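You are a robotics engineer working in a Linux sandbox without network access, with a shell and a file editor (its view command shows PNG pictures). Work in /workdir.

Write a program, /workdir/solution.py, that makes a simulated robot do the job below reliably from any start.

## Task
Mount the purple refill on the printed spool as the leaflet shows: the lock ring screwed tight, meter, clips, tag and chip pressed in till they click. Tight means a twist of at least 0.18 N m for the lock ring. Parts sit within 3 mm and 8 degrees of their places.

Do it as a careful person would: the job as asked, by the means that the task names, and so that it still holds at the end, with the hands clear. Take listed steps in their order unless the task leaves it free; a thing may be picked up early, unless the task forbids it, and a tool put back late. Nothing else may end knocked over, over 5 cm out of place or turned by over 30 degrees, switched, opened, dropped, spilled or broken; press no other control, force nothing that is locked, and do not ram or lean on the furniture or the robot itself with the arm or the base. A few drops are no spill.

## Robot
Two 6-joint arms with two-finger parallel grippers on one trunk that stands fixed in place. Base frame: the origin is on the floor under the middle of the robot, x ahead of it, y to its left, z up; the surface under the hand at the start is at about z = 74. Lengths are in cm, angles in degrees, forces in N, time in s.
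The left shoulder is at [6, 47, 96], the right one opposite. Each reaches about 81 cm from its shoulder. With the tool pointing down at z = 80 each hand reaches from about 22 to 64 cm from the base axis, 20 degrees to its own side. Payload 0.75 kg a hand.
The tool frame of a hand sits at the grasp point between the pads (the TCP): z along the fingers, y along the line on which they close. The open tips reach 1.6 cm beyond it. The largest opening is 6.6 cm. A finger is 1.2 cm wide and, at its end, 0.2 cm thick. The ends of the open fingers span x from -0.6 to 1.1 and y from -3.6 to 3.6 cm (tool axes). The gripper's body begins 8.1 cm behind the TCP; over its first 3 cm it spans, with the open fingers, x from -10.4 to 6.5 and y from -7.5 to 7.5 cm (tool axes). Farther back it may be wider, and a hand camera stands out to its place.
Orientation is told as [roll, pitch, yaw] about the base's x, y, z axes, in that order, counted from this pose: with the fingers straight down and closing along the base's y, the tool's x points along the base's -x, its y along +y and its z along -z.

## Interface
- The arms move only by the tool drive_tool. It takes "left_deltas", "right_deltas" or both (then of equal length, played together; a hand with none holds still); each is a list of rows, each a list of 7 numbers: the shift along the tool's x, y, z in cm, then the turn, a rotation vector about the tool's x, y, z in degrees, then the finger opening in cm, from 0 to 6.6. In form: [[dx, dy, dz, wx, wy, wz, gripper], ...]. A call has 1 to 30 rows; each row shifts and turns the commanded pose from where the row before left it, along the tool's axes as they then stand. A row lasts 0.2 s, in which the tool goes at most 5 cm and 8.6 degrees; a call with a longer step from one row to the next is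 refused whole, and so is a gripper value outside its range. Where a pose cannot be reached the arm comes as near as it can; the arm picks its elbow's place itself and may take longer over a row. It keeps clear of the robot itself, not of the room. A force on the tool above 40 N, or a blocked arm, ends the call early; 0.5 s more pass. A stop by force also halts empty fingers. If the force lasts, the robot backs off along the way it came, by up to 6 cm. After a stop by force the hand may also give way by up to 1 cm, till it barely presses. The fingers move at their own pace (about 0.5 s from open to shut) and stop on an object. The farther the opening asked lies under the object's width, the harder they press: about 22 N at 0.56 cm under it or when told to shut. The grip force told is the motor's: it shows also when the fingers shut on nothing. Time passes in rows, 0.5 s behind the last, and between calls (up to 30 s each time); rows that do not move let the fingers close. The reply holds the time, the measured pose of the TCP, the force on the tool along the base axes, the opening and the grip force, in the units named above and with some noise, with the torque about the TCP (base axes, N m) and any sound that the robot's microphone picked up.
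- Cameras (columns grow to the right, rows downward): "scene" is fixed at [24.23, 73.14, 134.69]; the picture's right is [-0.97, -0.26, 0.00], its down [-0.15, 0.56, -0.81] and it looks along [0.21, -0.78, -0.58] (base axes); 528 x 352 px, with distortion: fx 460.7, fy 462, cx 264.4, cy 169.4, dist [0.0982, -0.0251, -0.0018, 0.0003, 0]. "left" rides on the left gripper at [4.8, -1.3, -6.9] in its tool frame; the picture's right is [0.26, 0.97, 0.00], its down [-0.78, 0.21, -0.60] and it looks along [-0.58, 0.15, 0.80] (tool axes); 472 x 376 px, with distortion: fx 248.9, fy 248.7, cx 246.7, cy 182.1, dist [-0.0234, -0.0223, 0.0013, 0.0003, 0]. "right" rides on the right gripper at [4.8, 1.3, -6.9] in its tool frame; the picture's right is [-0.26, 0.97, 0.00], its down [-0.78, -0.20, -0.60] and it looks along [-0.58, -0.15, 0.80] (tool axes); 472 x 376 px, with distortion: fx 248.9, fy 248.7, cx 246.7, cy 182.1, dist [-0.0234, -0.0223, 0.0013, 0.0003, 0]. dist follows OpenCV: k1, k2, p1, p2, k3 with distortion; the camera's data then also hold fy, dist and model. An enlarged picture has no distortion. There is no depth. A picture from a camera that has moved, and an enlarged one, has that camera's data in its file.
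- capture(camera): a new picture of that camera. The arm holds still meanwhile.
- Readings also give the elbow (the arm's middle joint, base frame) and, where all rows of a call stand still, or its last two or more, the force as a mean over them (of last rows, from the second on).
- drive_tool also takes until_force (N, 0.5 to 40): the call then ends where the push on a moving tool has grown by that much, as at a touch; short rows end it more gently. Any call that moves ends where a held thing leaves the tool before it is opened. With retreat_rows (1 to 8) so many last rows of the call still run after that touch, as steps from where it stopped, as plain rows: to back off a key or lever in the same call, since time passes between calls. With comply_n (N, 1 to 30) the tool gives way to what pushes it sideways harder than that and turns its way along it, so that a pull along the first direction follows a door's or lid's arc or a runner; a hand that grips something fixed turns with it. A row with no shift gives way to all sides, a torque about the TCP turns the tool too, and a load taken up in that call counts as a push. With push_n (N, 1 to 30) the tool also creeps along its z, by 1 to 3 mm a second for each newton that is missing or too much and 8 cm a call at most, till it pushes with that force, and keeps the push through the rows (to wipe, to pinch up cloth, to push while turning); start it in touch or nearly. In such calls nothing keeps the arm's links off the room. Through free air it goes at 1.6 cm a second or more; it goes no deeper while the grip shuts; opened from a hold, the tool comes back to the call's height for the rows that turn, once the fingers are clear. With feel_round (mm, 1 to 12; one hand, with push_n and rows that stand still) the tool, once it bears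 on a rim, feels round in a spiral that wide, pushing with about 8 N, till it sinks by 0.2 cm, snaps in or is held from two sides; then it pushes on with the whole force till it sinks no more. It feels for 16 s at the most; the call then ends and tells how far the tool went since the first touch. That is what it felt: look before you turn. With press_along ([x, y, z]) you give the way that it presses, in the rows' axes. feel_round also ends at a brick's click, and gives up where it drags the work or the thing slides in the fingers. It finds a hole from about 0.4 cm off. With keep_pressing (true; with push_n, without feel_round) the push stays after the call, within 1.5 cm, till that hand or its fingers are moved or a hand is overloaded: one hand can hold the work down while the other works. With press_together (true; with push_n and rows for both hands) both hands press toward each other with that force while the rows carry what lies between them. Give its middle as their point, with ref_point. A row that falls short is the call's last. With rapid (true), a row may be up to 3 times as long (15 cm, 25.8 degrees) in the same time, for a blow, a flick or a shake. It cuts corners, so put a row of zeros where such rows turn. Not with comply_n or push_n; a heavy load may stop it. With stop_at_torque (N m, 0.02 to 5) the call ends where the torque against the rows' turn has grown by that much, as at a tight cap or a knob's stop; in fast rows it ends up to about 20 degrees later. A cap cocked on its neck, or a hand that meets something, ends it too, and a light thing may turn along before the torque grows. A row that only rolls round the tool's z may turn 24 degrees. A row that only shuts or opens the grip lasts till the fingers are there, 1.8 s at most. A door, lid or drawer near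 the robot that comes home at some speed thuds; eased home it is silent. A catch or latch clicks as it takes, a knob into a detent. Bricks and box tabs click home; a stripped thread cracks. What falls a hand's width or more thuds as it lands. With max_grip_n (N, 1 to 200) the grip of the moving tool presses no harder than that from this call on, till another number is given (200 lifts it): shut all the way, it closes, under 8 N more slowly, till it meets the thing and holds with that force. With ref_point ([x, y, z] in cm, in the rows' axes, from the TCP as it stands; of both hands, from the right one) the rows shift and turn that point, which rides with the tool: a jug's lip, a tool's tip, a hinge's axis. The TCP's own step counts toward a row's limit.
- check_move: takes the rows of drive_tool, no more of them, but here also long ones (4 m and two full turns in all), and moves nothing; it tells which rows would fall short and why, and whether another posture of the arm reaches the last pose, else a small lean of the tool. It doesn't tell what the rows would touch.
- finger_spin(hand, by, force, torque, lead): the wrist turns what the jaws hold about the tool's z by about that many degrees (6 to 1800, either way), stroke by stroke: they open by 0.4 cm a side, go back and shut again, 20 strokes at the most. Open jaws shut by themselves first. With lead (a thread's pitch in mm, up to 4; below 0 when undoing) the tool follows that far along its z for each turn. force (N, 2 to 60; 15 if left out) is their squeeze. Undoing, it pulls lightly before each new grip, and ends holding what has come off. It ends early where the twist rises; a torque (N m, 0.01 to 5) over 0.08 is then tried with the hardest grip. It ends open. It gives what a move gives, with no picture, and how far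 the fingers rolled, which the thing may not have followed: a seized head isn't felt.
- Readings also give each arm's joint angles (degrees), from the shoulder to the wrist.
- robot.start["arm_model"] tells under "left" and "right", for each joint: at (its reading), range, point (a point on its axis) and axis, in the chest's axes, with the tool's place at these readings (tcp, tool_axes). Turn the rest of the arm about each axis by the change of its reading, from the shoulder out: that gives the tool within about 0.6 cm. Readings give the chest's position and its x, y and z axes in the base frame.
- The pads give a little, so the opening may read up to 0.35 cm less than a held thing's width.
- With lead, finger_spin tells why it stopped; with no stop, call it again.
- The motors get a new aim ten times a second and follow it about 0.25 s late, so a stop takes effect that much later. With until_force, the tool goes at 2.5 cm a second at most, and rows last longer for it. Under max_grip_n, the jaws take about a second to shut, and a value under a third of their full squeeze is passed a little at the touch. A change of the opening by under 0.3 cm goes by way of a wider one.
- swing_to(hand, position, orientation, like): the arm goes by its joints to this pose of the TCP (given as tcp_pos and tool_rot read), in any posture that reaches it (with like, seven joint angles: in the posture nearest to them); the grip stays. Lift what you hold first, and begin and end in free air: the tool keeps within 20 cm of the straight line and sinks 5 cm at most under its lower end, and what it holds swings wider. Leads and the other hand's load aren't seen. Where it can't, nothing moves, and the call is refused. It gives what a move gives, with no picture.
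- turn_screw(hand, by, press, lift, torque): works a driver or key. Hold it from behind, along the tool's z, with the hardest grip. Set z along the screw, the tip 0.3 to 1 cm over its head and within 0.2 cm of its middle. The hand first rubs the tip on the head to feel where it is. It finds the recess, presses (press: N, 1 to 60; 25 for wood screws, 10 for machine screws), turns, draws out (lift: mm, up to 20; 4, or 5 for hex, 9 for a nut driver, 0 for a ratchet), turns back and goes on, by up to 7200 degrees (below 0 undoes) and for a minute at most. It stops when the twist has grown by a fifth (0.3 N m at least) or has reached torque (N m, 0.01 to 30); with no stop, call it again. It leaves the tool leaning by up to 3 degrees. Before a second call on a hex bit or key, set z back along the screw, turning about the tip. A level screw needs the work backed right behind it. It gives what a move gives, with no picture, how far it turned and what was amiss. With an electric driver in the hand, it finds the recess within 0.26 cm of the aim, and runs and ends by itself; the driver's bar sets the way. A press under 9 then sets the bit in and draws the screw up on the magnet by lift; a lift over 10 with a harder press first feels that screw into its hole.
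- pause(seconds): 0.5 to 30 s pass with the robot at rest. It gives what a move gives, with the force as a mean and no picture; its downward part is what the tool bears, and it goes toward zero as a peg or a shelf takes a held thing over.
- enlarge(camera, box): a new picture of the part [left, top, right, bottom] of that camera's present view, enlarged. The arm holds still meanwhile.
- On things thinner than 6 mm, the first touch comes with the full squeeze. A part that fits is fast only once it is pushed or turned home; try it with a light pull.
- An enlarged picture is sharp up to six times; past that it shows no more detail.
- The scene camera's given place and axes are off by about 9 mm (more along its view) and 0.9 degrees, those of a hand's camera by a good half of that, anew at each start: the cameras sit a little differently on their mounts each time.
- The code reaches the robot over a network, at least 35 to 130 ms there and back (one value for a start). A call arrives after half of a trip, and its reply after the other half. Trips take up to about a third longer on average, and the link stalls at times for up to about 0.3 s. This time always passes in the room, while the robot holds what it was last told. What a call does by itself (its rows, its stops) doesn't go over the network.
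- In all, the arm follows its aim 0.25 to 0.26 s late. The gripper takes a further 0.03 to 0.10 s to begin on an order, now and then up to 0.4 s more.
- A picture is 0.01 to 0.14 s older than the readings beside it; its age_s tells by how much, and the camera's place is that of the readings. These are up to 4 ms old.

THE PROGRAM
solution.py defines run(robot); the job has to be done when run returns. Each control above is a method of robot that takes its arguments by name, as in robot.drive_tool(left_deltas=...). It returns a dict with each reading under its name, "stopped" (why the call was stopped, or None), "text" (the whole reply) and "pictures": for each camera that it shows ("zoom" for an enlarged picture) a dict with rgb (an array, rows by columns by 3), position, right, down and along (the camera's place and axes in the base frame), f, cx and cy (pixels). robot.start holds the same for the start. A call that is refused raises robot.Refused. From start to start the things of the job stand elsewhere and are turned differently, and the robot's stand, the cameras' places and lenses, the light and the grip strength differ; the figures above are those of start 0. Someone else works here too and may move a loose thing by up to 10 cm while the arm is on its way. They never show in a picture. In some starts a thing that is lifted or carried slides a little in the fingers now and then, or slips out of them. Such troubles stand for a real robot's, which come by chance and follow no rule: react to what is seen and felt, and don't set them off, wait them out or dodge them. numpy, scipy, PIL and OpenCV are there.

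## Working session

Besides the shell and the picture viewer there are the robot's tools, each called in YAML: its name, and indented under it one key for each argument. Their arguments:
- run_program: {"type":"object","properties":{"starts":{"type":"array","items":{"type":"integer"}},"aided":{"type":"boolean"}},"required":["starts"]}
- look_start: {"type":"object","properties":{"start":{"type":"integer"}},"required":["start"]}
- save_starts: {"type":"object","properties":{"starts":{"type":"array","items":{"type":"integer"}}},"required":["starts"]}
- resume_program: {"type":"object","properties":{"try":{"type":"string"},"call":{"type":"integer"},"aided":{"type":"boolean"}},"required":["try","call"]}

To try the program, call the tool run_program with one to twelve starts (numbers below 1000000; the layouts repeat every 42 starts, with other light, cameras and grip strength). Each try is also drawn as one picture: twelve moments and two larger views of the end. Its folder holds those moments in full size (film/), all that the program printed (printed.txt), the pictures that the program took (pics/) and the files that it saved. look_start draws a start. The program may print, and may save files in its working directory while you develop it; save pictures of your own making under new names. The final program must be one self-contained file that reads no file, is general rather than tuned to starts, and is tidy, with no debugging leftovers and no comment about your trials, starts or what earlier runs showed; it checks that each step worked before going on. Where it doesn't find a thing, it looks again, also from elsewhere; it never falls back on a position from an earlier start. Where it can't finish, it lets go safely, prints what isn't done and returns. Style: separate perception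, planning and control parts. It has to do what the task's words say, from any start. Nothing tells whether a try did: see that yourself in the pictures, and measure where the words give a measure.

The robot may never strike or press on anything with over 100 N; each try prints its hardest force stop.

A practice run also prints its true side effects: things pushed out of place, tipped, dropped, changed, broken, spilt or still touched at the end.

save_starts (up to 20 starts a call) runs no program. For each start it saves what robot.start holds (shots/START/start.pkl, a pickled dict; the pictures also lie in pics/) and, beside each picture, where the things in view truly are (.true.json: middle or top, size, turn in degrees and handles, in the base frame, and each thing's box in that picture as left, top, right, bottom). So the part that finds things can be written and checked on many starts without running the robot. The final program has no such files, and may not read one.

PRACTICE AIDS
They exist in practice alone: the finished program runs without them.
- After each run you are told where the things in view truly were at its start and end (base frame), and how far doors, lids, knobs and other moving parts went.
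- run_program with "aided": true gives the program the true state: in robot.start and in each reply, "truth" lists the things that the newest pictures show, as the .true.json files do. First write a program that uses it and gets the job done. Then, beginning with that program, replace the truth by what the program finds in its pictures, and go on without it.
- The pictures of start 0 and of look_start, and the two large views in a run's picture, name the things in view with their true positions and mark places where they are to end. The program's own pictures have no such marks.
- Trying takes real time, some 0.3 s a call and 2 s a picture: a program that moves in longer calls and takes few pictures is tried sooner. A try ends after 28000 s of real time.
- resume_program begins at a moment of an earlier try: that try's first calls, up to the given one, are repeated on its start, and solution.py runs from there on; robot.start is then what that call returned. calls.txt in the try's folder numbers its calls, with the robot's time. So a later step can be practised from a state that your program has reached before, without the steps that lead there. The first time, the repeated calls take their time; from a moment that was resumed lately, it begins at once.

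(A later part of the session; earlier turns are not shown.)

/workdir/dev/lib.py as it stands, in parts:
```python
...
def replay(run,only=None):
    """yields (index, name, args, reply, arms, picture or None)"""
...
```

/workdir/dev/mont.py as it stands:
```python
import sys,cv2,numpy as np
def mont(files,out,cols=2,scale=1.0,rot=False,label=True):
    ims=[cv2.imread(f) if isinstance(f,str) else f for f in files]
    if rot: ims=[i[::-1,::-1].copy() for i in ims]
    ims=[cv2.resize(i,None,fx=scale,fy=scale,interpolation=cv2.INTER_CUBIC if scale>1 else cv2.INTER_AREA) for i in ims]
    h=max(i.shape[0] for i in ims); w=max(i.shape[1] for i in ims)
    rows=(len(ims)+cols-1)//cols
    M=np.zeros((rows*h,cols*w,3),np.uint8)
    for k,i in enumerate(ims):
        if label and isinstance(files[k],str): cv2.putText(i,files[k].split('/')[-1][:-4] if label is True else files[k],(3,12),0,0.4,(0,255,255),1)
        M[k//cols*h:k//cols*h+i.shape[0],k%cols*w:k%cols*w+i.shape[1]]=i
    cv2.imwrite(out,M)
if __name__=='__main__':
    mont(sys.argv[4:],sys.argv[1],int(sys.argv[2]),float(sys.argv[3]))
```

run_program:
  starts: [5,10,13,24]
  aided: true

```text
start 5: the program ran to its end; ended at 782 s after 654 calls; force stops 0; side effects: none; picture: runs/034_start5/film.png
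truly, at the start (base frame, cm): spool hub middle [50.8, 7.5, 77.5], turned 57.0 degrees; refill coil middle [52.6, 26.2, 76.1], turned -100.0 degrees; spool flange middle [47.7, -14.3, 74.6], turned 33.0 degrees; desiccant pod middle [28.0, -14.2, 76.8], turned 107.0 degrees; lock ring middle [32.9, -2.3, 74.6], turned -91.0 degrees; humidity meter middle [34.7, 29.3, 74.8], turned -51.0 degrees; filament clip middle [25.9, -9.1, 74.6], turned 3.0 degrees; filament clip middle [31.1, 19.2, 74.6], turned 51.0 degrees; material tag middle [32.3, -8.5, 74.6], turned 32.0 degrees; colour chip middle [30.1, 15.4, 74.6], turned -81.0 degrees; blue pulley middle [42.0, 38.0, 74.8], turned 90.0 degrees; brown mailer right inner wall middle [37.3, 47.9, 74.1], turned to -0.0 degrees (shut 90.0, open 0.0); folded blue t-shirt middle [60.0, -39.8, 77.1], turned -89.0 degrees; folded blue t-shirt middle [60.8, -39.3, 75.0], turned -91.0 degrees; brown mailer right wall top middle [37.3, 51.2, 74.1], turned to -0.0 degrees (shut 90.0, open 0.0); leaflet middle [76.4, 4.2, 87.3], turned -80.0 degrees
truly, at the end (base frame, cm): spool hub middle [41.6, 14.1, 77.5], turned 89.0 degrees; refill coil middle [41.6, 14.0, 76.5], turned -117.0 degrees; spool flange middle [41.6, 14.1, 79.2], turned 90.0 degrees; desiccant pod middle [41.7, 14.1, 77.2], turned -137.0 degrees; lock ring middle [33.5, -1.4, 74.6], turned -89.0 degrees; humidity meter middle [34.7, 29.3, 74.8], turned -51.0 degrees; filament clip middle [25.2, -9.4, 74.6], turned 22.0 degrees; filament clip middle [31.1, 19.2, 74.6], turned 51.0 degrees; material tag middle [35.3, -10.6, 74.6], turned 17.0 degrees; colour chip middle [30.1, 15.4, 74.6], turned -81.0 degrees; blue pulley middle [42.0, 38.0, 74.8], turned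 90.0 degrees; brown mailer right inner wall middle [37.3, 47.9, 74.1], turned to -0.0 degrees (shut 90.0, open 0.0); brown mailer right wall top middle [37.3, 51.2, 74.1], turned to -0.0 degrees (shut 90.0, open 0.0); brown mailer right front ear middle [29.2, 55.8, 74.1], turned to -0.0 degrees (shut 90.0, open 0.0); brown mailer right outer wall middle [37.3, 54.6, 74.1], turned to -0.0 degrees (shut 90.0, open 0.0); brown mailer right back ear middle [45.4, 55.8, 74.1], turned to 0.0 degrees (shut 90.0, open 0.0)
truly, parts that move: brown mailer right inner wall turns from 90 (shut) to 0 (open) degrees: -0 at the start, -0 to -0 on the way, -0 at the end; brown mailer right wall top turns from 90 (shut) to 0 (open) degrees: -0 at the start, -0 to -0 on the way, -0 at the end; brown mailer right back ear turns from 90 (shut) to 0 (open) degrees: 0 at the start, 0 to 0 on the way, 0 at the end; brown mailer right lid wing turns from 90 (shut) to 0 (open) degrees: 0 at the start, 0 to 0 on the way, 0 at the end; brown mailer right outer wall turns from 90 (shut) to 0 (open) degrees: -0 at the start, -0 to -0 on the way, -0 at the end; brown mailer right front ear turns from 90 (shut) to 0 (open) degrees: -0 at the start, -0 to -0 on the way, -0 at the end
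#229 Trouble with the pod: the pod slipped out of the fingers.
#340 Trouble with the pod: the pod slipped out of the fingers.
#381 Trouble with the pod: the pod slipped out of the fingers.
#445 Trouble with the pod: the pod is not on its seat.
#524 Trouble with the pod: no hand can bring the tipped pod to its place.
#653 Trouble with the pod: there is no way to move the pod.
#654 Not done: the pod.
t=782 calls=654

start 10: the program ran to its end; ended at 552 s after 507 calls; force stops 0; side effects: none; picture: runs/034_start10/film.png
truly, at the start (base frame, cm): spool hub middle [47.5, 12.7, 77.5], turned 135.0 degrees; refill coil middle [49.6, 30.9, 76.1], turned 83.0 degrees; spool flange middle [51.6, -6.2, 74.6], turned 94.0 degrees; desiccant pod middle [32.2, 15.9, 76.8], turned 23.0 degrees; lock ring middle [26.9, 2.3, 74.6], turned -94.0 degrees; humidity meter middle [28.2, 37.0, 74.8], turned -142.0 degrees; filament clip middle [31.2, -3.8, 74.6], turned 89.0 degrees; filament clip middle [34.7, -8.0, 74.6], turned 135.0 degrees; material tag middle [38.4, -13.7, 74.6], turned 54.0 degrees; colour chip middle [33.4, 2.0, 74.6], turned 120.0 degrees; blue pulley middle [42.0, 43.0, 74.8], turned 90.0 degrees; folded blue t-shirt middle [60.0, -34.8, 77.1], turned -89.0 degrees; folded blue t-shirt middle [60.8, -34.3, 75.0], turned -91.0 degrees; leaflet middle [72.7, 10.6, 87.3], turned -83.0 degrees
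truly, at the end (base frame, cm): spool hub middle [47.5, 12.7, 77.5], turned 135.0 degrees; refill coil middle [47.5, 12.8, 76.5], turned 8.0 degrees; spool flange middle [47.6, 12.7, 79.2], turned 135.0 degrees; desiccant pod middle [47.5, 12.7, 77.2], turned -153.0 degrees; lock ring middle [26.9, 2.3, 74.6], turned -94.0 degrees; humidity meter middle [28.2, 37.0, 74.8], turned -142.0 degrees; filament clip middle [31.2, -3.8, 74.6], turned 89.0 degrees; filament clip middle [34.7, -8.0, 74.6], turned 135.0 degrees; material tag middle [38.4, -13.7, 74.6], turned 54.0 degrees; colour chip middle [33.4, 2.0, 74.6], turned 120.0 degrees; blue pulley middle [42.0, 43.0, 74.8], turned 90.0 degrees; brown mailer right inner wall middle [37.3, 52.9, 74.1], turned to -0.0 degrees (shut 90.0, open 0.0); brown mailer right wall top middle [37.3, 56.2, 74.1], turned to -0.0 degrees (shut 90.0, open 0.0); brown mailer right front ear middle [29.2, 60.8, 74.1], turned to -0.0 degrees (shut 90.0, open 0.0); brown mailer right outer wall middle [37.3, 59.6, 74.1], turned to -0.0 degrees (shut 90.0, open 0.0); brown mailer right back ear middle [45.4, 60.8, 74.1], turned to 0.0 degrees (shut 90.0, open 0.0)
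truly, parts that move: brown mailer right inner wall turns from 90 (shut) to 0 (open) degrees: -0 at the start, -0 to -0 on the way, -0 at the end; brown mailer right wall top turns from 90 (shut) to 0 (open) degrees: -0 at the start, -0 to -0 on the way, -0 at the end; brown mailer right back ear turns from 90 (shut) to 0 (open) degrees: 0 at the start, 0 to 0 on the way, 0 at the end; brown mailer right outer wall turns from 90 (shut) to 0 (open) degrees: -0 at the start, -0 to -0 on the way, -0 at the end; brown mailer right lid wing turns from 90 (shut) to 0 (open) degrees: 0 at the start, 0 to 0 on the way, 0 at the end; brown mailer right front ear turns from 90 (shut) to 0 (open) degrees: -0 at the start, -0 to -0 on the way, -0 at the end
#105 Trouble with the coil: the coil slipped out of the fingers.
#251 Trouble with the pod: the pod slipped out of the fingers.
#305 Trouble with the pod: the pod is not on its seat.
#398 Trouble with the pod: the pod slipped out of the fingers.
#432 Trouble with the pod: the pod is not where it was.
#507 The refill is mounted.
t=552 calls=507

start 13: the program ran to its end; ended at 422 s after 405 calls; force stops 0; side effects: none; picture: runs/034_start13/film.png
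truly, at the start (base frame, cm): spool hub middle [52.1, 22.8, 77.5], turned -90.0 degrees; refill coil middle [53.7, 39.3, 76.1], turned -26.0 degrees; spool flange middle [46.8, 4.1, 74.6], turned -75.0 degrees; desiccant pod middle [30.3, 39.7, 76.8], turned 52.0 degrees; lock ring middle [31.0, 9.0, 74.6], turned -71.0 degrees; humidity meter middle [32.7, 47.9, 74.8], turned -128.0 degrees; filament clip middle [26.0, 33.2, 74.6], turned 82.0 degrees; filament clip middle [29.8, 18.6, 74.6], turned 170.0 degrees; material tag middle [30.3, 1.8, 74.6], turned -23.0 degrees; colour chip middle [42.3, 18.6, 74.6], turned 50.0 degrees; blue pulley middle [42.0, 53.0, 74.8], turned 90.0 degrees; brown mailer right inner wall middle [37.3, 62.9, 74.1], turned to -0.0 degrees (shut 90.0, open 0.0)
truly, at the end (base frame, cm): spool hub middle [52.0, 22.8, 77.5], turned -90.0 degrees; refill coil middle [52.0, 22.8, 76.5], turned -22.0 degrees; spool flange middle [52.1, 22.8, 79.2], turned -90.0 degrees; desiccant pod middle [52.2, 22.8, 77.2], turned 96.0 degrees; lock ring middle [31.0, 9.0, 74.6], turned -71.0 degrees; humidity meter middle [32.7, 47.9, 74.8], turned -128.0 degrees; filament clip middle [26.0, 33.2, 74.6], turned 82.0 degrees; filament clip middle [29.8, 18.6, 74.6], turned 170.0 degrees; material tag middle [30.3, 1.8, 74.6], turned -23.0 degrees; colour chip middle [42.3, 18.6, 74.6], turned 50.0 degrees; blue pulley middle [42.0, 53.0, 74.8], turned 90.0 degrees; brown mailer right inner wall middle [37.3, 62.9, 74.1], turned to -0.0 degrees (shut 90.0, open 0.0); brown mailer right wall top middle [37.3, 66.2, 74.1], turned to -0.0 degrees (shut 90.0, open 0.0); brown mailer right front ear middle [29.2, 70.8, 74.1], turned to -0.0 degrees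 (shut 90.0, open 0.0); brown mailer right outer wall middle [37.3, 69.6, 74.1], turned to -0.0 degrees (shut 90.0, open 0.0); folded blue t-shirt middle [60.0, -24.8, 77.1], turned -89.0 degrees
truly, parts that move: brown mailer right inner wall turns from 90 (shut) to 0 (open) degrees: -0 at the start, -0 to -0 on the way, -0 at the end; brown mailer right wall top turns from 90 (shut) to 0 (open) degrees: -0 at the start, -0 to -0 on the way, -0 at the end; brown mailer right outer wall turns from 90 (shut) to 0 (open) degrees: -0 at the start, -0 to -0 on the way, -0 at the end; brown mailer right back ear turns from 90 (shut) to 0 (open) degrees: 0 at the start, 0 to 0 on the way, 0 at the end; brown mailer right front ear turns from 90 (shut) to 0 (open) degrees: -0 at the start, -0 to -0 on the way, -0 at the end; brown mailer right lid wing turns from 90 (shut) to 0 (open) degrees: 0 at the start, 0 to 0 on the way, 0 at the end
#189 Trouble with the pod: the pod is not on its seat.
#283 Trouble with the pod: the pod slipped out of the fingers.
#339 Trouble with the pod: the pod is not on its seat.
#405 The refill is mounted.
t=422 calls=405

start 24: the program ran to its end; ended at 632 s after 516 calls; force stops 0; side effects: none; picture: runs/034_start24/film.png
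truly, at the start (base frame, cm): spool hub middle [52.2, 6.5, 77.5], turned 5.0 degrees; refill coil middle [55.9, 24.2, 76.1], turned 90.0 degrees; spool flange middle [53.3, -18.1, 74.6], turned 178.0 degrees; desiccant pod middle [34.8, 20.6, 76.8], turned 53.0 degrees; lock ring middle [36.7, -3.7, 74.6], turned -69.0 degrees; humidity meter middle [34.7, 31.0, 74.8], turned 26.0 degrees; filament clip middle [49.0, -7.9, 74.6], turned 93.0 degrees; filament clip middle [33.9, 13.4, 74.6], turned -80.0 degrees; material tag middle [38.6, 9.0, 74.6], turned 42.0 degrees; colour chip middle [62.2, -2.5, 74.6], turned 84.0 degrees; blue pulley middle [47.0, 38.0, 74.8], turned 90.0 degrees
truly, at the end (base frame, cm): spool hub middle [37.2, -3.5, 77.5], turned 0.0 degrees; refill coil middle [37.2, -3.6, 76.5], turned 16.0 degrees; spool flange middle [37.2, -3.5, 79.2], turned 0.0 degrees; desiccant pod middle [37.2, -3.4, 77.2], turned -21.0 degrees; lock ring middle [36.6, -17.6, 74.6], turned -75.0 degrees; humidity meter middle [34.7, 31.0, 74.8], turned 26.0 degrees; filament clip middle [33.9, 13.4, 74.6], turned -80.0 degrees; material tag middle [38.6, 9.0, 74.6], turned 42.0 degrees; colour chip middle [62.2, -2.5, 74.6], turned 84.0 degrees; brown mailer right inner wall middle [42.3, 47.9, 74.1], turned to -0.0 degrees (shut 90.0, open 0.0); blue pulley middle [47.0, 38.0, 74.8], turned 90.0 degrees; brown mailer right front ear middle [34.2, 55.8, 74.1], turned to -0.0 degrees (shut 90.0, open 0.0); brown mailer right wall top middle [42.3, 51.2, 74.1], turned to -0.0 degrees (shut 90.0, open 0.0); brown mailer right outer wall middle [42.3, 54.6, 74.1], turned to -0.0 degrees (shut 90.0, open 0.0); brown mailer right back ear middle [50.4, 55.8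, 74.1], turned to 0.0 degrees (shut 90.0, open 0.0); brown mailer front wall middle [34.1, 66.5, 74.1], turned to 0.0 degrees (shut 90.0, open 0.0)
truly, parts that move: brown mailer right inner wall turns from 90 (shut) to 0 (open) degrees: -0 at the start, -0 to -0 on the way, -0 at the end; brown mailer right wall top turns from 90 (shut) to 0 (open) degrees: -0 at the start, -0 to -0 on the way, -0 at the end; brown mailer right outer wall turns from 90 (shut) to 0 (open) degrees: -0 at the start, -0 to -0 on the way, -0 at the end; brown mailer right front ear turns from 90 (shut) to 0 (open) degrees: -0 at the start, -0 to -0 on the way, -0 at the end; brown mailer right back ear turns from 90 (shut) to 0 (open) degrees: 0 at the start, 0 to 0 on the way, 0 at the end; brown mailer right lid wing turns from 90 (shut) to 0 (open) degrees: 0 at the start, 0 to 0 on the way, 0 at the end; brown mailer front wall turns from 90 (shut) to 0 (open) degrees: 0 at the start, 0 to 0 on the way, 0 at the end
#307 Trouble with the pod: the pod slipped out of the fingers.
#342 Trouble with the pod: the pod is not where it was.
#394 Trouble with the pod: the pod is not on its seat.
#516 The refill is mounted.
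t=632 calls=516
```

```bash
cd /workdir; for s in 5; do echo == $s; grep -E "FORCED|PRINT Tr|take|identify(_fallen)? (tipped )?pod s(0\.[789]|1\.)|locate (tipped )?pod|check_hold (tipped )?pod|check_seat pod|put_down|!!|slack" runs/034_start$s/notes.txt | awk '/FORCED DROP pod/{f=1} f' | sed 's/  */ /g; s/\[ /[/g' | cut -c1-150 | head -70; done; for s in 10 13 24; do echo == $s; grep -E "FORCED|PRINT Tr|take tipped|identify(_fallen)? (tipped )?pod s(0\.[789]|1\.)|locate tipped pod|check_seat pod|!!|slack" runs/034_start$s/notes.txt | sed 's/  */ /g; s/\[ /[/g' | cut -c1-150 | head -30; done
```

```text
== 5
#228 FORCED DROP pod leg 1 f=0.71 [1. 22.14 6. 9.12 0.09]
#229 slack 0.1 4.38
#229 PRINT Trouble with the pod: the pod slipped out of the fingers.
#236 identify tipped pod s0.87 c1.00 (26.79 -6.04 74.04 y115.7 l0.1) T[0.39 0.05 0.34 y-89 tilt90]
#252 take tipped pod right final=True w=3.7 askew=0.0 from (27.07 -6.68 76.44 y-64.3 l33.0) to (51.00 -5.66 77.44 y90.0 l57.0) t=318
#254 locate tipped pod s0.86 c1.00 (26.67 -6.23 74.06 y115.8 l0.3) T[0.27 -0.14 0.36 y-89 tilt90]
#257 locate tipped pod s0.62 c1.00 (26.66 -6.21 74.13 y115.8 l0.0) T[0.26 -0.11 0.43 y-89 tilt90]
#261 check_hold tipped pod s0.75 c0.93 (26.64 -6.16 74.09 y115.4 l0.6) [-0.02 0.05 -0.05 0.55 0.34 -0.4 ] T[0.25 -0.07 0.39 y-90 tilt90] open 3.54
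#263 check_hold tipped pod s0.72 c0.93 (26.64 -6.39 75.97 y115.1 l0.2) [-0. 0. -0. 0.02 0. -0.09] T[0.34 -0.09 0.37 y-90 tilt90] open 3.54
#263 put_down (51.00 -3.15 76.79 y-90.0 l90.0)
#267 check_hold tipped pod s0.68 c0.93 (51.04 -3.12 78.51 y-90.9 l88.9) [0. -0.01 0.04 0.92 -0.89 0.02] T[0.24 0.03 2.91 y82 tilt179] open 3.54
#272 locate tipped pod s0.85 c0.77 (51.13 -2.74 76.79 y-89.8 l89.7) T[0.23 0.41 2.79 y81 tilt180]
#278 identify pod s1.00 c1.00 (51.15 -4.96 73.78 y-90.0 l0.2) T[0.26 0.04 -0.22 y0 tilt180]
#301 take pod right final=False w=3.7 askew=0 from (50.92 -4.92 80.27 y15.0 l18.0) to (30.03 5.88 80.27 y105.0 l18.0) t=384
#303 locate pod s0.99 c1.00 (51.23 -4.86 73.97 y-90.0 l0.3) T[0.33 0.13 -0.03 y0 tilt180]
#306 locate pod s0.98 c1.00 (51.17 -4.87 73.92 y-90.0 l0.2) T[0.27 0.12 -0.08 y0 tilt180]
#311 check_hold pod s0.94 c0.73 (51.19 -4.85 73.96 y-90.0 l0.2) [0.03 0.01 0.04 0.01 0.04 0. ] T[0.30 0.14 -0.04 y0 tilt180] open 3.57
#313 check_hold pod s0.95 c0.71 (51.08 -4.91 75.53 y-90.5 l0.3) [-0. 0. 0. 0.02 0.01 -0. ] T[0.30 0.08 -0.07 y0 tilt180] open 3.57
#313 put_down (30.00 6.00 73.94 y0.0 l0.0)
#317 check_hold pod s0.97 c0.71 (29.92 6.11 75.87 y0.2 l0.4) [0. -0.01 -0. -0.02 -0.03 -0. ] T[0.02 -0.01 0.27 y0 tilt180] open 3.57
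#323 locate pod s0.99 c1.00 (29.96 6.02 74.08 y-0.0 l0.4) T[0.06 0.00 0.08 y0 tilt180]
#327 take pod left final=True w=3.7 askew=0.0 from (30.07 5.80 80.27 y-60.0 l0.4) to (42.13 13.89 82.99 y-30.4 l0.1) t=424
#329 locate pod s0.99 c1.00 (30.21 5.82 73.96 y-0.0 l0.2) T[0.32 -0.18 -0.04 y0 tilt180]
#332 locate pod s0.98 c1.00 (30.18 5.88 73.94 y-0.0 l0.2) T[0.29 -0.12 -0.06 y0 tilt180]
#336 check_hold pod s0.99 c0.89 (30.10 5.86 73.97 y-0.0 l0.2) [0. 0.04 0.02 0.14 -0.05 -0. ] T[0.31 -0.14 -0.03 y0 tilt180] open 3.57
#338 check_hold pod s0.99 c0.89 (29.92 6.07 75.68 y0.1 l0.8) [0. 0. -0. 0.02 -0. -0. ] T[0.34 -0.16 -0.02 y0 tilt179] open 3.57
#339 FORCED DROP pod leg 1 f=0.18 [1. 5.44 6. 9.06 0.01]
#340 slack 0.0 4.35
#340 PRINT Trouble with the pod: the pod slipped out of the fingers.
#347 identify pod s0.98 c1.00 (29.86 6.29 73.92 y14.5 l0.3) T[0.38 -0.01 -0.08 y0 tilt180]
#367 take pod left final=True w=3.7 askew=0.0 from (30.03 6.15 80.14 y-45.5 l0.0) to (42.03 13.81 82.99 y-60.5 l0.1) t=462
#369 locate pod s0.99 c1.00 (29.86 6.16 73.95 y14.5 l0.2) T[0.37 -0.14 -0.05 y0 tilt180]
#371 locate pod s0.96 c1.00 (29.86 6.16 73.96 y14.5 l0.2) T[0.37 -0.14 -0.04 y0 tilt180]
#376 check_hold pod s0.97 c0.81 (29.85 6.20 73.97 y14.5 l0.3) [-0.03 0.02 0.01 -0.01 0.08 0. ] T[0.36 -0.11 -0.03 y0 tilt180] open 3.54
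#378 check_hold pod s0.97 c0.81 (29.79 6.38 75.69 y14.6 l0.8) [-0. 0. 0. 0.01 -0. -0. ] T[0.32 -0.05 -0.01 y0 tilt179] open 3.54
#380 FORCED DROP pod leg 2 f=0.80 [1. 5.34 6. 8.9 0.01]
#381 slack 0.1 4.44
#381 PRINT Trouble with the pod: the pod slipped out of the fingers.
#388 identify pod s1.00 c1.00 (34.24 9.43 73.94 y11.8 l0.2) T[0.35 0.03 -0.06 y0 tilt180]
#407 take pod left final=True w=3.7 askew=0.0 from (34.46 9.48 80.14 y11.8 l0.0) to (42.08 13.89 83.00 y-45.5 l0.1) t=502
#409 locate pod s0.98 c1.00 (34.26 9.40 73.97 y11.8 l0.3) T[0.38 0.00 -0.03 y0 tilt180]
#412 locate pod s0.98 c1.00 (34.28 9.43 73.92 y11.8 l0.3) T[0.39 0.03 -0.08 y0 tilt180]
#417 check_hold pod s0.99 c0.89 (34.30 9.39 73.95 y11.8 l0.4) [0.01 0. 0.03 0.05 0.06 -0. ] T[0.42 -0.01 -0.05 y0 tilt180] open 3.57
#419 check_hold pod s0.96 c0.89 (34.15 9.59 75.76 y11.7 l0.8) [-0. -0. -0. -0. 0.01 0. ] T[0.38 -0.03 -0.04 y0 tilt179] open 3.57
#423 check_hold pod s0.94 c0.89 (41.99 13.86 82.67 y-45.6 l0.1) [-0. 0. -0. 0.01 0.03 -0. ] T[0.39 -0.03 -0.13 y0 tilt180] open 3.57
#426 check_hold pod s0.94 c0.89 (41.97 14.11 81.76 y-45.7 l0.1) [-0. 0. -0. -0. 0.01 -0. ] T[0.37 -0.09 -0.04 y0 tilt180] open 3.57
#439 check_seat pod s1.00 c0.67 (42.14 13.98 73.90 y-45.6 l1.7) [0.17 -0.04 -0.51 0.64 1.52 -0. ] T[0.51 -0.15 -0.50 y0 tilt180]
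#442 check_seat pod s1.00 c0.73 (42.05 14.15 73.87 y-45.4 l1.6) [0.12 0.06 -0.54 -0.97 1.13 0.01] T[0.41 0.09 -0.53 y0 tilt180]
#445 check_seat pod s1.00 c0.60 (41.87 14.00 73.84 y-45.4 l1.2) [0.06 -0.11 -0.56 1.14 0.14 -0. ] T[0.18 -0.16 -0.56 y0 tilt180]
#445 PRINT Trouble with the pod: the pod is not on its seat.
#461 identify tipped pod s0.80 c0.13 (72.12 63.07 73.93 y39.0 l0.0) T[30.42 48.97 -0.47 y-4 tilt180]
#524 identify tipped pod s0.84 c0.74 (67.48 12.10 73.93 y-79.2 l0.3) T[25.78 -2.01 -0.47 y58 tilt180]
#524 PRINT Trouble with the pod: no hand can bring the tipped pod to its place.
#538 identify tipped pod s0.71 c0.21 (71.43 61.14 73.86 y-82.8 l0.0) T[29.73 47.04 -0.54 y54 tilt180]
#629 identify pod s0.92 c0.15 (42.19 14.32 73.93 y-79.2 l0.0) T[0.49 0.22 -0.47 y0 tilt180]
#633 identify_fallen pod s0.72 c0.67 (41.71 12.71 76.19 y-78.8 l17.1) T[-0.49 -0.71 1.79 y0 tilt180]
#641 identify_fallen tipped pod s0.72 c1.00 (80.04 -16.28 76.17 y-36.4 l48.5) T[39.60 -29.81 1.77 y-79 tilt180]
#647 identify pod s0.75 c0.29 (41.87 14.25 73.91 y-79.2 l0.0) T[0.17 0.15 -0.49 y0 tilt180]
#650 identify_fallen pod s0.75 c0.56 (41.19 15.23 81.38 y-80.3 l19.0) T[-0.89 0.29 6.98 y0 tilt180]
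#653 identify_fallen pod s0.91 c0.72 (66.63 19.35 70.91 y-78.6 l14.7) T[25.65 5.31 -3.49 y0 tilt180]
#653 PRINT Trouble with the pod: there is no way to move the pod.
== 10
#66 identify pod s0.99 c1.00 (32.17 15.83 73.86 y0.0 l0.4) T[-0.03 -0.08 -0.14 y0 tilt0]
#105 !! drive_tool ['stopped in row 8 (left hand): the held thing left the tool; the commanded pose is now the measured one']
#105 PRINT Trouble with the coil: the coil slipped out of the fingers.
#112 identify pod s0.99 c1.00 (32.23 15.81 73.79 y0.0 l0.4) T[0.02 -0.10 -0.21 y0 tilt0]
#250 FORCED DROP pod leg 2 f=0.45 [0. 5.95 7. 9.91 0.05]
#251 slack 0.1 4.44
#251 PRINT Trouble with the pod: the pod slipped out of the fingers.
#258 identify pod s1.00 c1.00 (37.68 14.58 73.82 y20.7 l0.4) T[-0.03 -0.14 -0.18 y0 tilt0]
#294 FORCED DROP pod leg 1 f=0.75 [7. 10.14 0.06]
#295 slack 0.0 4.44
#299 check_seat pod s0.00 c0.60 (47.54 12.34 74.40 y75.5 l0.4) [0. 0. 0. 0. 0. 0.] T[11.56 -3.06 0.70 y0 tilt90]
#302 check_seat pod s0.03 c0.60 (47.58 12.42 74.44 y75.3 l0.8) [-0.06 0.06 0.02 -0.62 -0.56 0. ] T[11.56 -2.95 0.74 y0 tilt90]
#305 check_seat pod s0.00 c0.60 (47.55 12.40 74.41 y75.4 l0.4) [0. -0. 0. 0. 0. 0.] T[11.57 -3.01 0.71 y0 tilt90]
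#305 PRINT Trouble with the pod: the pod is not on its seat.
#312 identify tipped pod s0.88 c1.00 (35.93 15.15 74.19 y-8.7 l0.1) T[-0.07 -0.25 0.49 y-90 tilt90]
#332 take tipped pod left final=True w=3.7 askew=0.0 from (35.36 15.30 76.45 y171.3 l33.0) to (54.00 28.66 77.44 y-90.0 l57.0) t=367
#334 locate tipped pod s0.90 c1.00 (36.04 15.34 74.16 y-8.7 l0.1) T[0.04 -0.06 0.46 y-90 tilt90]
#337 locate tipped pod s0.71 c1.00 (36.09 15.31 74.07 y-8.9 l0.0) T[0.09 -0.09 0.37 y-90 tilt90]
#354 locate tipped pod s0.91 c0.77 (53.98 26.36 77.00 y90.5 l88.4) T[-0.02 -0.30 3.00 y-79 tilt0]
#360 identify pod s1.00 c0.72 (54.27 28.36 74.05 y89.4 l0.3) T[0.26 -0.15 0.05 y0 tilt0]
#397 FORCED DROP pod leg 1 f=0.86 [1. 7.58 6. 8.95 0. ]
#398 slack 0.1 4.44
#398 PRINT Trouble with the pod: the pod slipped out of the fingers.
#405 identify pod s1.00 c1.00 (53.21 25.55 73.92 y121.8 l0.4) T[-0.01 -0.06 -0.08 y0 tilt0]
#432 PRINT Trouble with the pod: the pod is not where it was.
#451 identify pod s1.00 c1.00 (49.17 29.64 73.97 y121.8 l0.3) T[-0.04 -0.18 -0.03 y0 tilt0]
#504 check_seat pod s0.98 c0.72 (47.55 12.33 74.36 y150.4 l0.1) [0.01 0.05 -0.05 0.07 -0.17 -0. ] T[0.05 -0.38 -0.04 y0 tilt0]
== 13
#66 identify pod s0.99 c0.80 (30.22 40.02 74.02 y-0.0 l0.2) T[-0.07 0.31 0.02 y0 tilt0]
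#178 FORCED DROP pod leg 3 f=0.51 [0. 18.15 7. 9.08 0.3 ]
#179 slack 0.0 4.46
#179 !! drive_tool ['heard: thud']
#183 check_seat pod s0.04 c0.70 (52.01 22.86 74.44 y-14.2 l0.4) [-0.02 -0.03 -0.01 0.31 -0.22 0. ] T[10.59 -1.55 0.64 y0 tilt90]
#186 check_seat pod s0.05 c0.73 (52.05 22.88 74.44 y-14.2 l0.7) [0.02 -0.08 0.02 0.73 0.16 0. ] T[10.65 -1.56 0.64 y0 tilt90]
#189 check_seat pod s0.11 c0.60 (51.96 23.08 74.32 y-14.2 l1.2) [0. 0.11 -0.1 -1. 0.02 -0.01] T[10.55 -1.26 0.52 y0 tilt90]
#189 PRINT Trouble with the pod: the pod is not on its seat.
#200 identify tipped pod s0.96 c0.59 (41.56 24.50 74.15 y55.2 l0.0) T[0.16 0.10 0.35 y-90 tilt90]
#215 take tipped pod left final=True w=3.7 askew=0.0 from (41.27 24.05 76.48 y-124.8 l33.0) to (54.00 40.66 77.48 y-90.0 l57.0) t=238
#217 locate tipped pod s0.95 c1.00 (41.21 24.51 74.14 y55.4 l0.4) T[-0.18 0.12 0.34 y-90 tilt90]
#220 locate tipped pod s0.72 c1.00 (41.25 24.48 74.14 y55.5 l0.0) T[-0.15 0.08 0.34 y-90 tilt90]
#237 locate tipped pod s0.89 c0.75 (54.03 37.94 76.84 y90.6 l88.1) T[-0.17 0.29 2.84 y-9 tilt0]
#257 identify pod s1.00 c1.00 (53.95 39.85 74.01 y89.3 l0.3) T[-0.24 0.34 0.01 y0 tilt0]
#282 FORCED DROP pod leg 1 f=0.50 [0. 6.34 7. 10.56 0.06]
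#283 slack 0.1 4.44
#283 PRINT Trouble with the pod: the pod slipped out of the fingers.
#305 identify pod s1.00 c1.00 (53.87 39.58 74.00 y72.8 l0.3) T[-0.22 0.27 0.00 y0 tilt0]
#328 FORCED DROP pod leg 3 f=0.54 [0. 6.26 7. 10.43 0.01]
#329 slack 0.0 4.46
#333 check_seat pod s0.02 c0.73 (52.04 22.88 74.44 y-0.1 l0.3) [-0. -0. 0. 0.02 -0. -0. ] T[-1.06 -8.73 0.44 y0 tilt0]
#336 check_seat pod s0.02 c0.75 (52.07 22.86 74.46 y-0.2 l0.7) [0.02 -0.05 0.02 0.45 0.15 -0. ] T[-1.01 -8.77 0.46 y0 tilt0]
#339 check_seat pod s0.14 c0.62 (51.95 22.99 74.32 y-0.1 l0.9) [0. 0.11 -0.1 -0.98 0.04 0. ] T[-1.15 -8.57 0.32 y0 tilt0]
#339 PRINT Trouble with the pod: the pod is not on its seat.
#360 identify pod s1.00 c0.72 (52.84 31.88 73.99 y-0.1 l0.2) T[-0.25 0.27 -0.01 y0 tilt0]
#403 check_seat pod s1.00 c0.80 (52.12 22.93 74.41 y30.0 l1.0) [0.16 -0.01 -0.03 -0.02 0.81 0. ] T[-0.03 0.12 0.01 y0 tilt0]
== 24
#109 identify pod s0.99 c1.00 (34.65 20.49 73.96 y0.0 l0.3) T[-0.15 -0.12 -0.04 y0 tilt0]
#284 !! drive_tool ['stopped in row 11 (right hand): the held thing left the tool; the commanded pose is now the measured one']
#306 FORCED DROP pod leg 2 f=0.13 [1. 15.1 6. 9.06 0.29]
#307 slack 0.0 4.44
#307 PRINT Trouble with the pod: the pod slipped out of the fingers.
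#315 identify pod s1.00 c1.00 (35.92 5.42 73.98 y-8.9 l0.2) T[-0.08 -0.29 -0.02 y0 tilt0]
#342 PRINT Trouble with the pod: the pod is not where it was.
#349 identify pod s0.99 c1.00 (33.37 7.05 73.85 y-8.9 l0.3) T[-0.04 -0.16 -0.15 y0 tilt0]
#384 FORCED DROP pod leg 3 f=0.81 [0. 2.35 7. 8.94 0.13]
#385 slack 0.1 4.44
#389 check_seat pod s0.06 c0.57 (36.83 -3.95 74.39 y-15.2 l0.9) [-0.07 0.03 -0.1 -0.26 -0.59 0. ] T[3.39 -11.22 0.39 y0 tilt90]
#391 check_seat pod s0.03 c0.58 (36.91 -4.04 74.53 y-15.2 l0.6) [-0.03 -0.01 -0.03 0.08 -0.31 0. ] T[3.49 -11.33 0.53 y0 tilt90]
#394 check_seat pod s0.06 c0.55 (36.89 -3.82 74.35 y-15.2 l0.9) [0.01 0.07 -0.08 -0.69 0.2 -0. ] T[3.50 -11.08 0.35 y0 tilt90]
#394 PRINT Trouble with the pod: the pod is not on its seat.
#403 identify tipped pod s0.80 c1.00 (33.28 6.95 74.34 y-74.2 l0.0) T[-0.12 -0.35 0.34 y90 tilt90]
#421 take tipped pod left final=False w=3.7 askew=0 from (33.42 6.73 76.59 y-74.2 l0.0) to (36.20 21.00 76.59 y0.0 l0.0) t=506
#423 locate tipped pod s0.98 c1.00 (33.21 7.03 74.10 y-74.1 l0.2) T[-0.19 -0.28 0.10 y90 tilt90]
#426 locate tipped pod s0.90 c1.00 (33.25 6.99 74.05 y-74.2 l0.3) T[-0.15 -0.32 0.05 y90 tilt90]
#441 locate tipped pod s0.81 c1.00 (36.09 21.27 74.07 y-0.3 l0.0) T[-0.01 -0.43 0.27 y90 tilt90]
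#443 take tipped pod left final=True w=3.7 askew=0.0 from (36.74 21.27 76.57 y-0.3 l33.0) to (51.00 5.66 77.49 y-90.0 l57.0) t=534
#446 locate tipped pod s0.98 c1.00 (36.08 21.33 74.11 y-0.2 l0.0) T[-0.02 -0.37 0.31 y90 tilt90]
#449 locate tipped pod s0.73 c1.00 (36.05 21.31 74.23 y-0.4 l0.0) T[-0.05 -0.39 0.43 y90 tilt90]
#465 locate tipped pod s0.82 c0.72 (50.82 3.09 76.96 y-89.7 l87.0) T[-0.28 -0.77 2.96 y-81 tilt180]
#469 identify pod s1.00 c1.00 (50.75 5.08 73.78 y-90.3 l0.1) T[-0.34 -0.62 -0.22 y0 tilt180]
#509 FORCED DROP pod leg 4 f=0.37 [1. 7.65 7. 9.05 0.54]
#510 slack 0.1 4.36
#514 check_seat pod s0.81 c0.62 (36.92 -3.83 74.54 y-105.1 l0.7) [0.01 0.1 0.04 -0.01 0.81 -0. ] T[-0.25 -0.42 0.14 y0 tilt180]
```

```bash
cd /workdir/dev && cat > t22.py <<'EOF'
from lib import *
k=0
for run,calls in (('034_start5',(254,303,332,439)),('034_start10',(334,504)),('034_start13',(217,403)),('034_start24',(423,446))):
    for i,n,kk,r,arms,p in replay(run,set(calls)):
        t=[t for t in r['truth'] if t['name']=='desiccant pod'][0]
        print(k,run,i,{a:t[a] for a in t if a not in ('box','name')})
        cv2.imwrite(f'/tmp/tq_{k:02d}_{run[4:]}_{i}.png',p.rgb.astype(np.uint8)[...,::-1]); k+=1
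EOF
rm -f /tmp/tq_*; python t22.py; python mont.py /tmp/m.png 4 0.95 /tmp/tq_*.png
```

```text
0 034_start5 254 {'centre': [26.4, -6.1, 75.8], 'size': [3.7, 3.7, 5.7], 'yaw': 25.0, 'tilt': 90, 'foot_top_z': [73.7, 77.9]}
1 034_start5 303 {'centre': [50.9, -5.0, 76.9], 'size': [3.7, 3.7, 5.7], 'yaw': -171.0, 'tilt': 180, 'foot_top_z': [74.0, 79.7]}
2 034_start5 332 {'centre': [29.9, 6.0, 76.9], 'size': [3.7, 3.7, 5.7], 'yaw': -80.0, 'tilt': 180, 'foot_top_z': [74.0, 79.7]}
3 034_start5 439 {'centre': [41.7, 14.1, 77.2], 'size': [3.7, 3.7, 5.7], 'yaw': -137.0, 'tilt': 180, 'foot_top_z': [74.4, 80.1]}
4 034_start10 334 {'centre': [36.0, 15.4, 75.9], 'size': [3.7, 3.7, 5.7], 'yaw': 81.0, 'tilt': 90, 'foot_top_z': [73.7, 78.1]}
5 034_start10 504 {'centre': [47.5, 12.7, 77.2], 'size': [3.7, 3.7, 5.7], 'yaw': -153.0, 'tilt': 0, 'foot_top_z': [74.4, 80.1]}
6 034_start13 217 {'centre': [41.4, 24.4, 75.9], 'size': [3.7, 3.7, 5.7], 'yaw': 145.0, 'tilt': 90, 'foot_top_z': [73.8, 77.9]}
7 034_start13 403 {'centre': [52.2, 22.8, 77.2], 'size': [3.7, 3.7, 5.7], 'yaw': 96.0, 'tilt': 0, 'foot_top_z': [74.4, 80.1]}
8 034_start24 423 {'centre': [33.4, 7.3, 75.9], 'size': [3.7, 3.7, 5.7], 'yaw': 16.0, 'tilt': 90, 'foot_top_z': [74.0, 77.7]}
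9 034_start24 446 {'centre': [36.1, 21.7, 75.9], 'size': [3.7, 3.7, 5.7], 'yaw': 90.0, 'tilt': 90, 'foot_top_z': [73.8, 77.9]}
```

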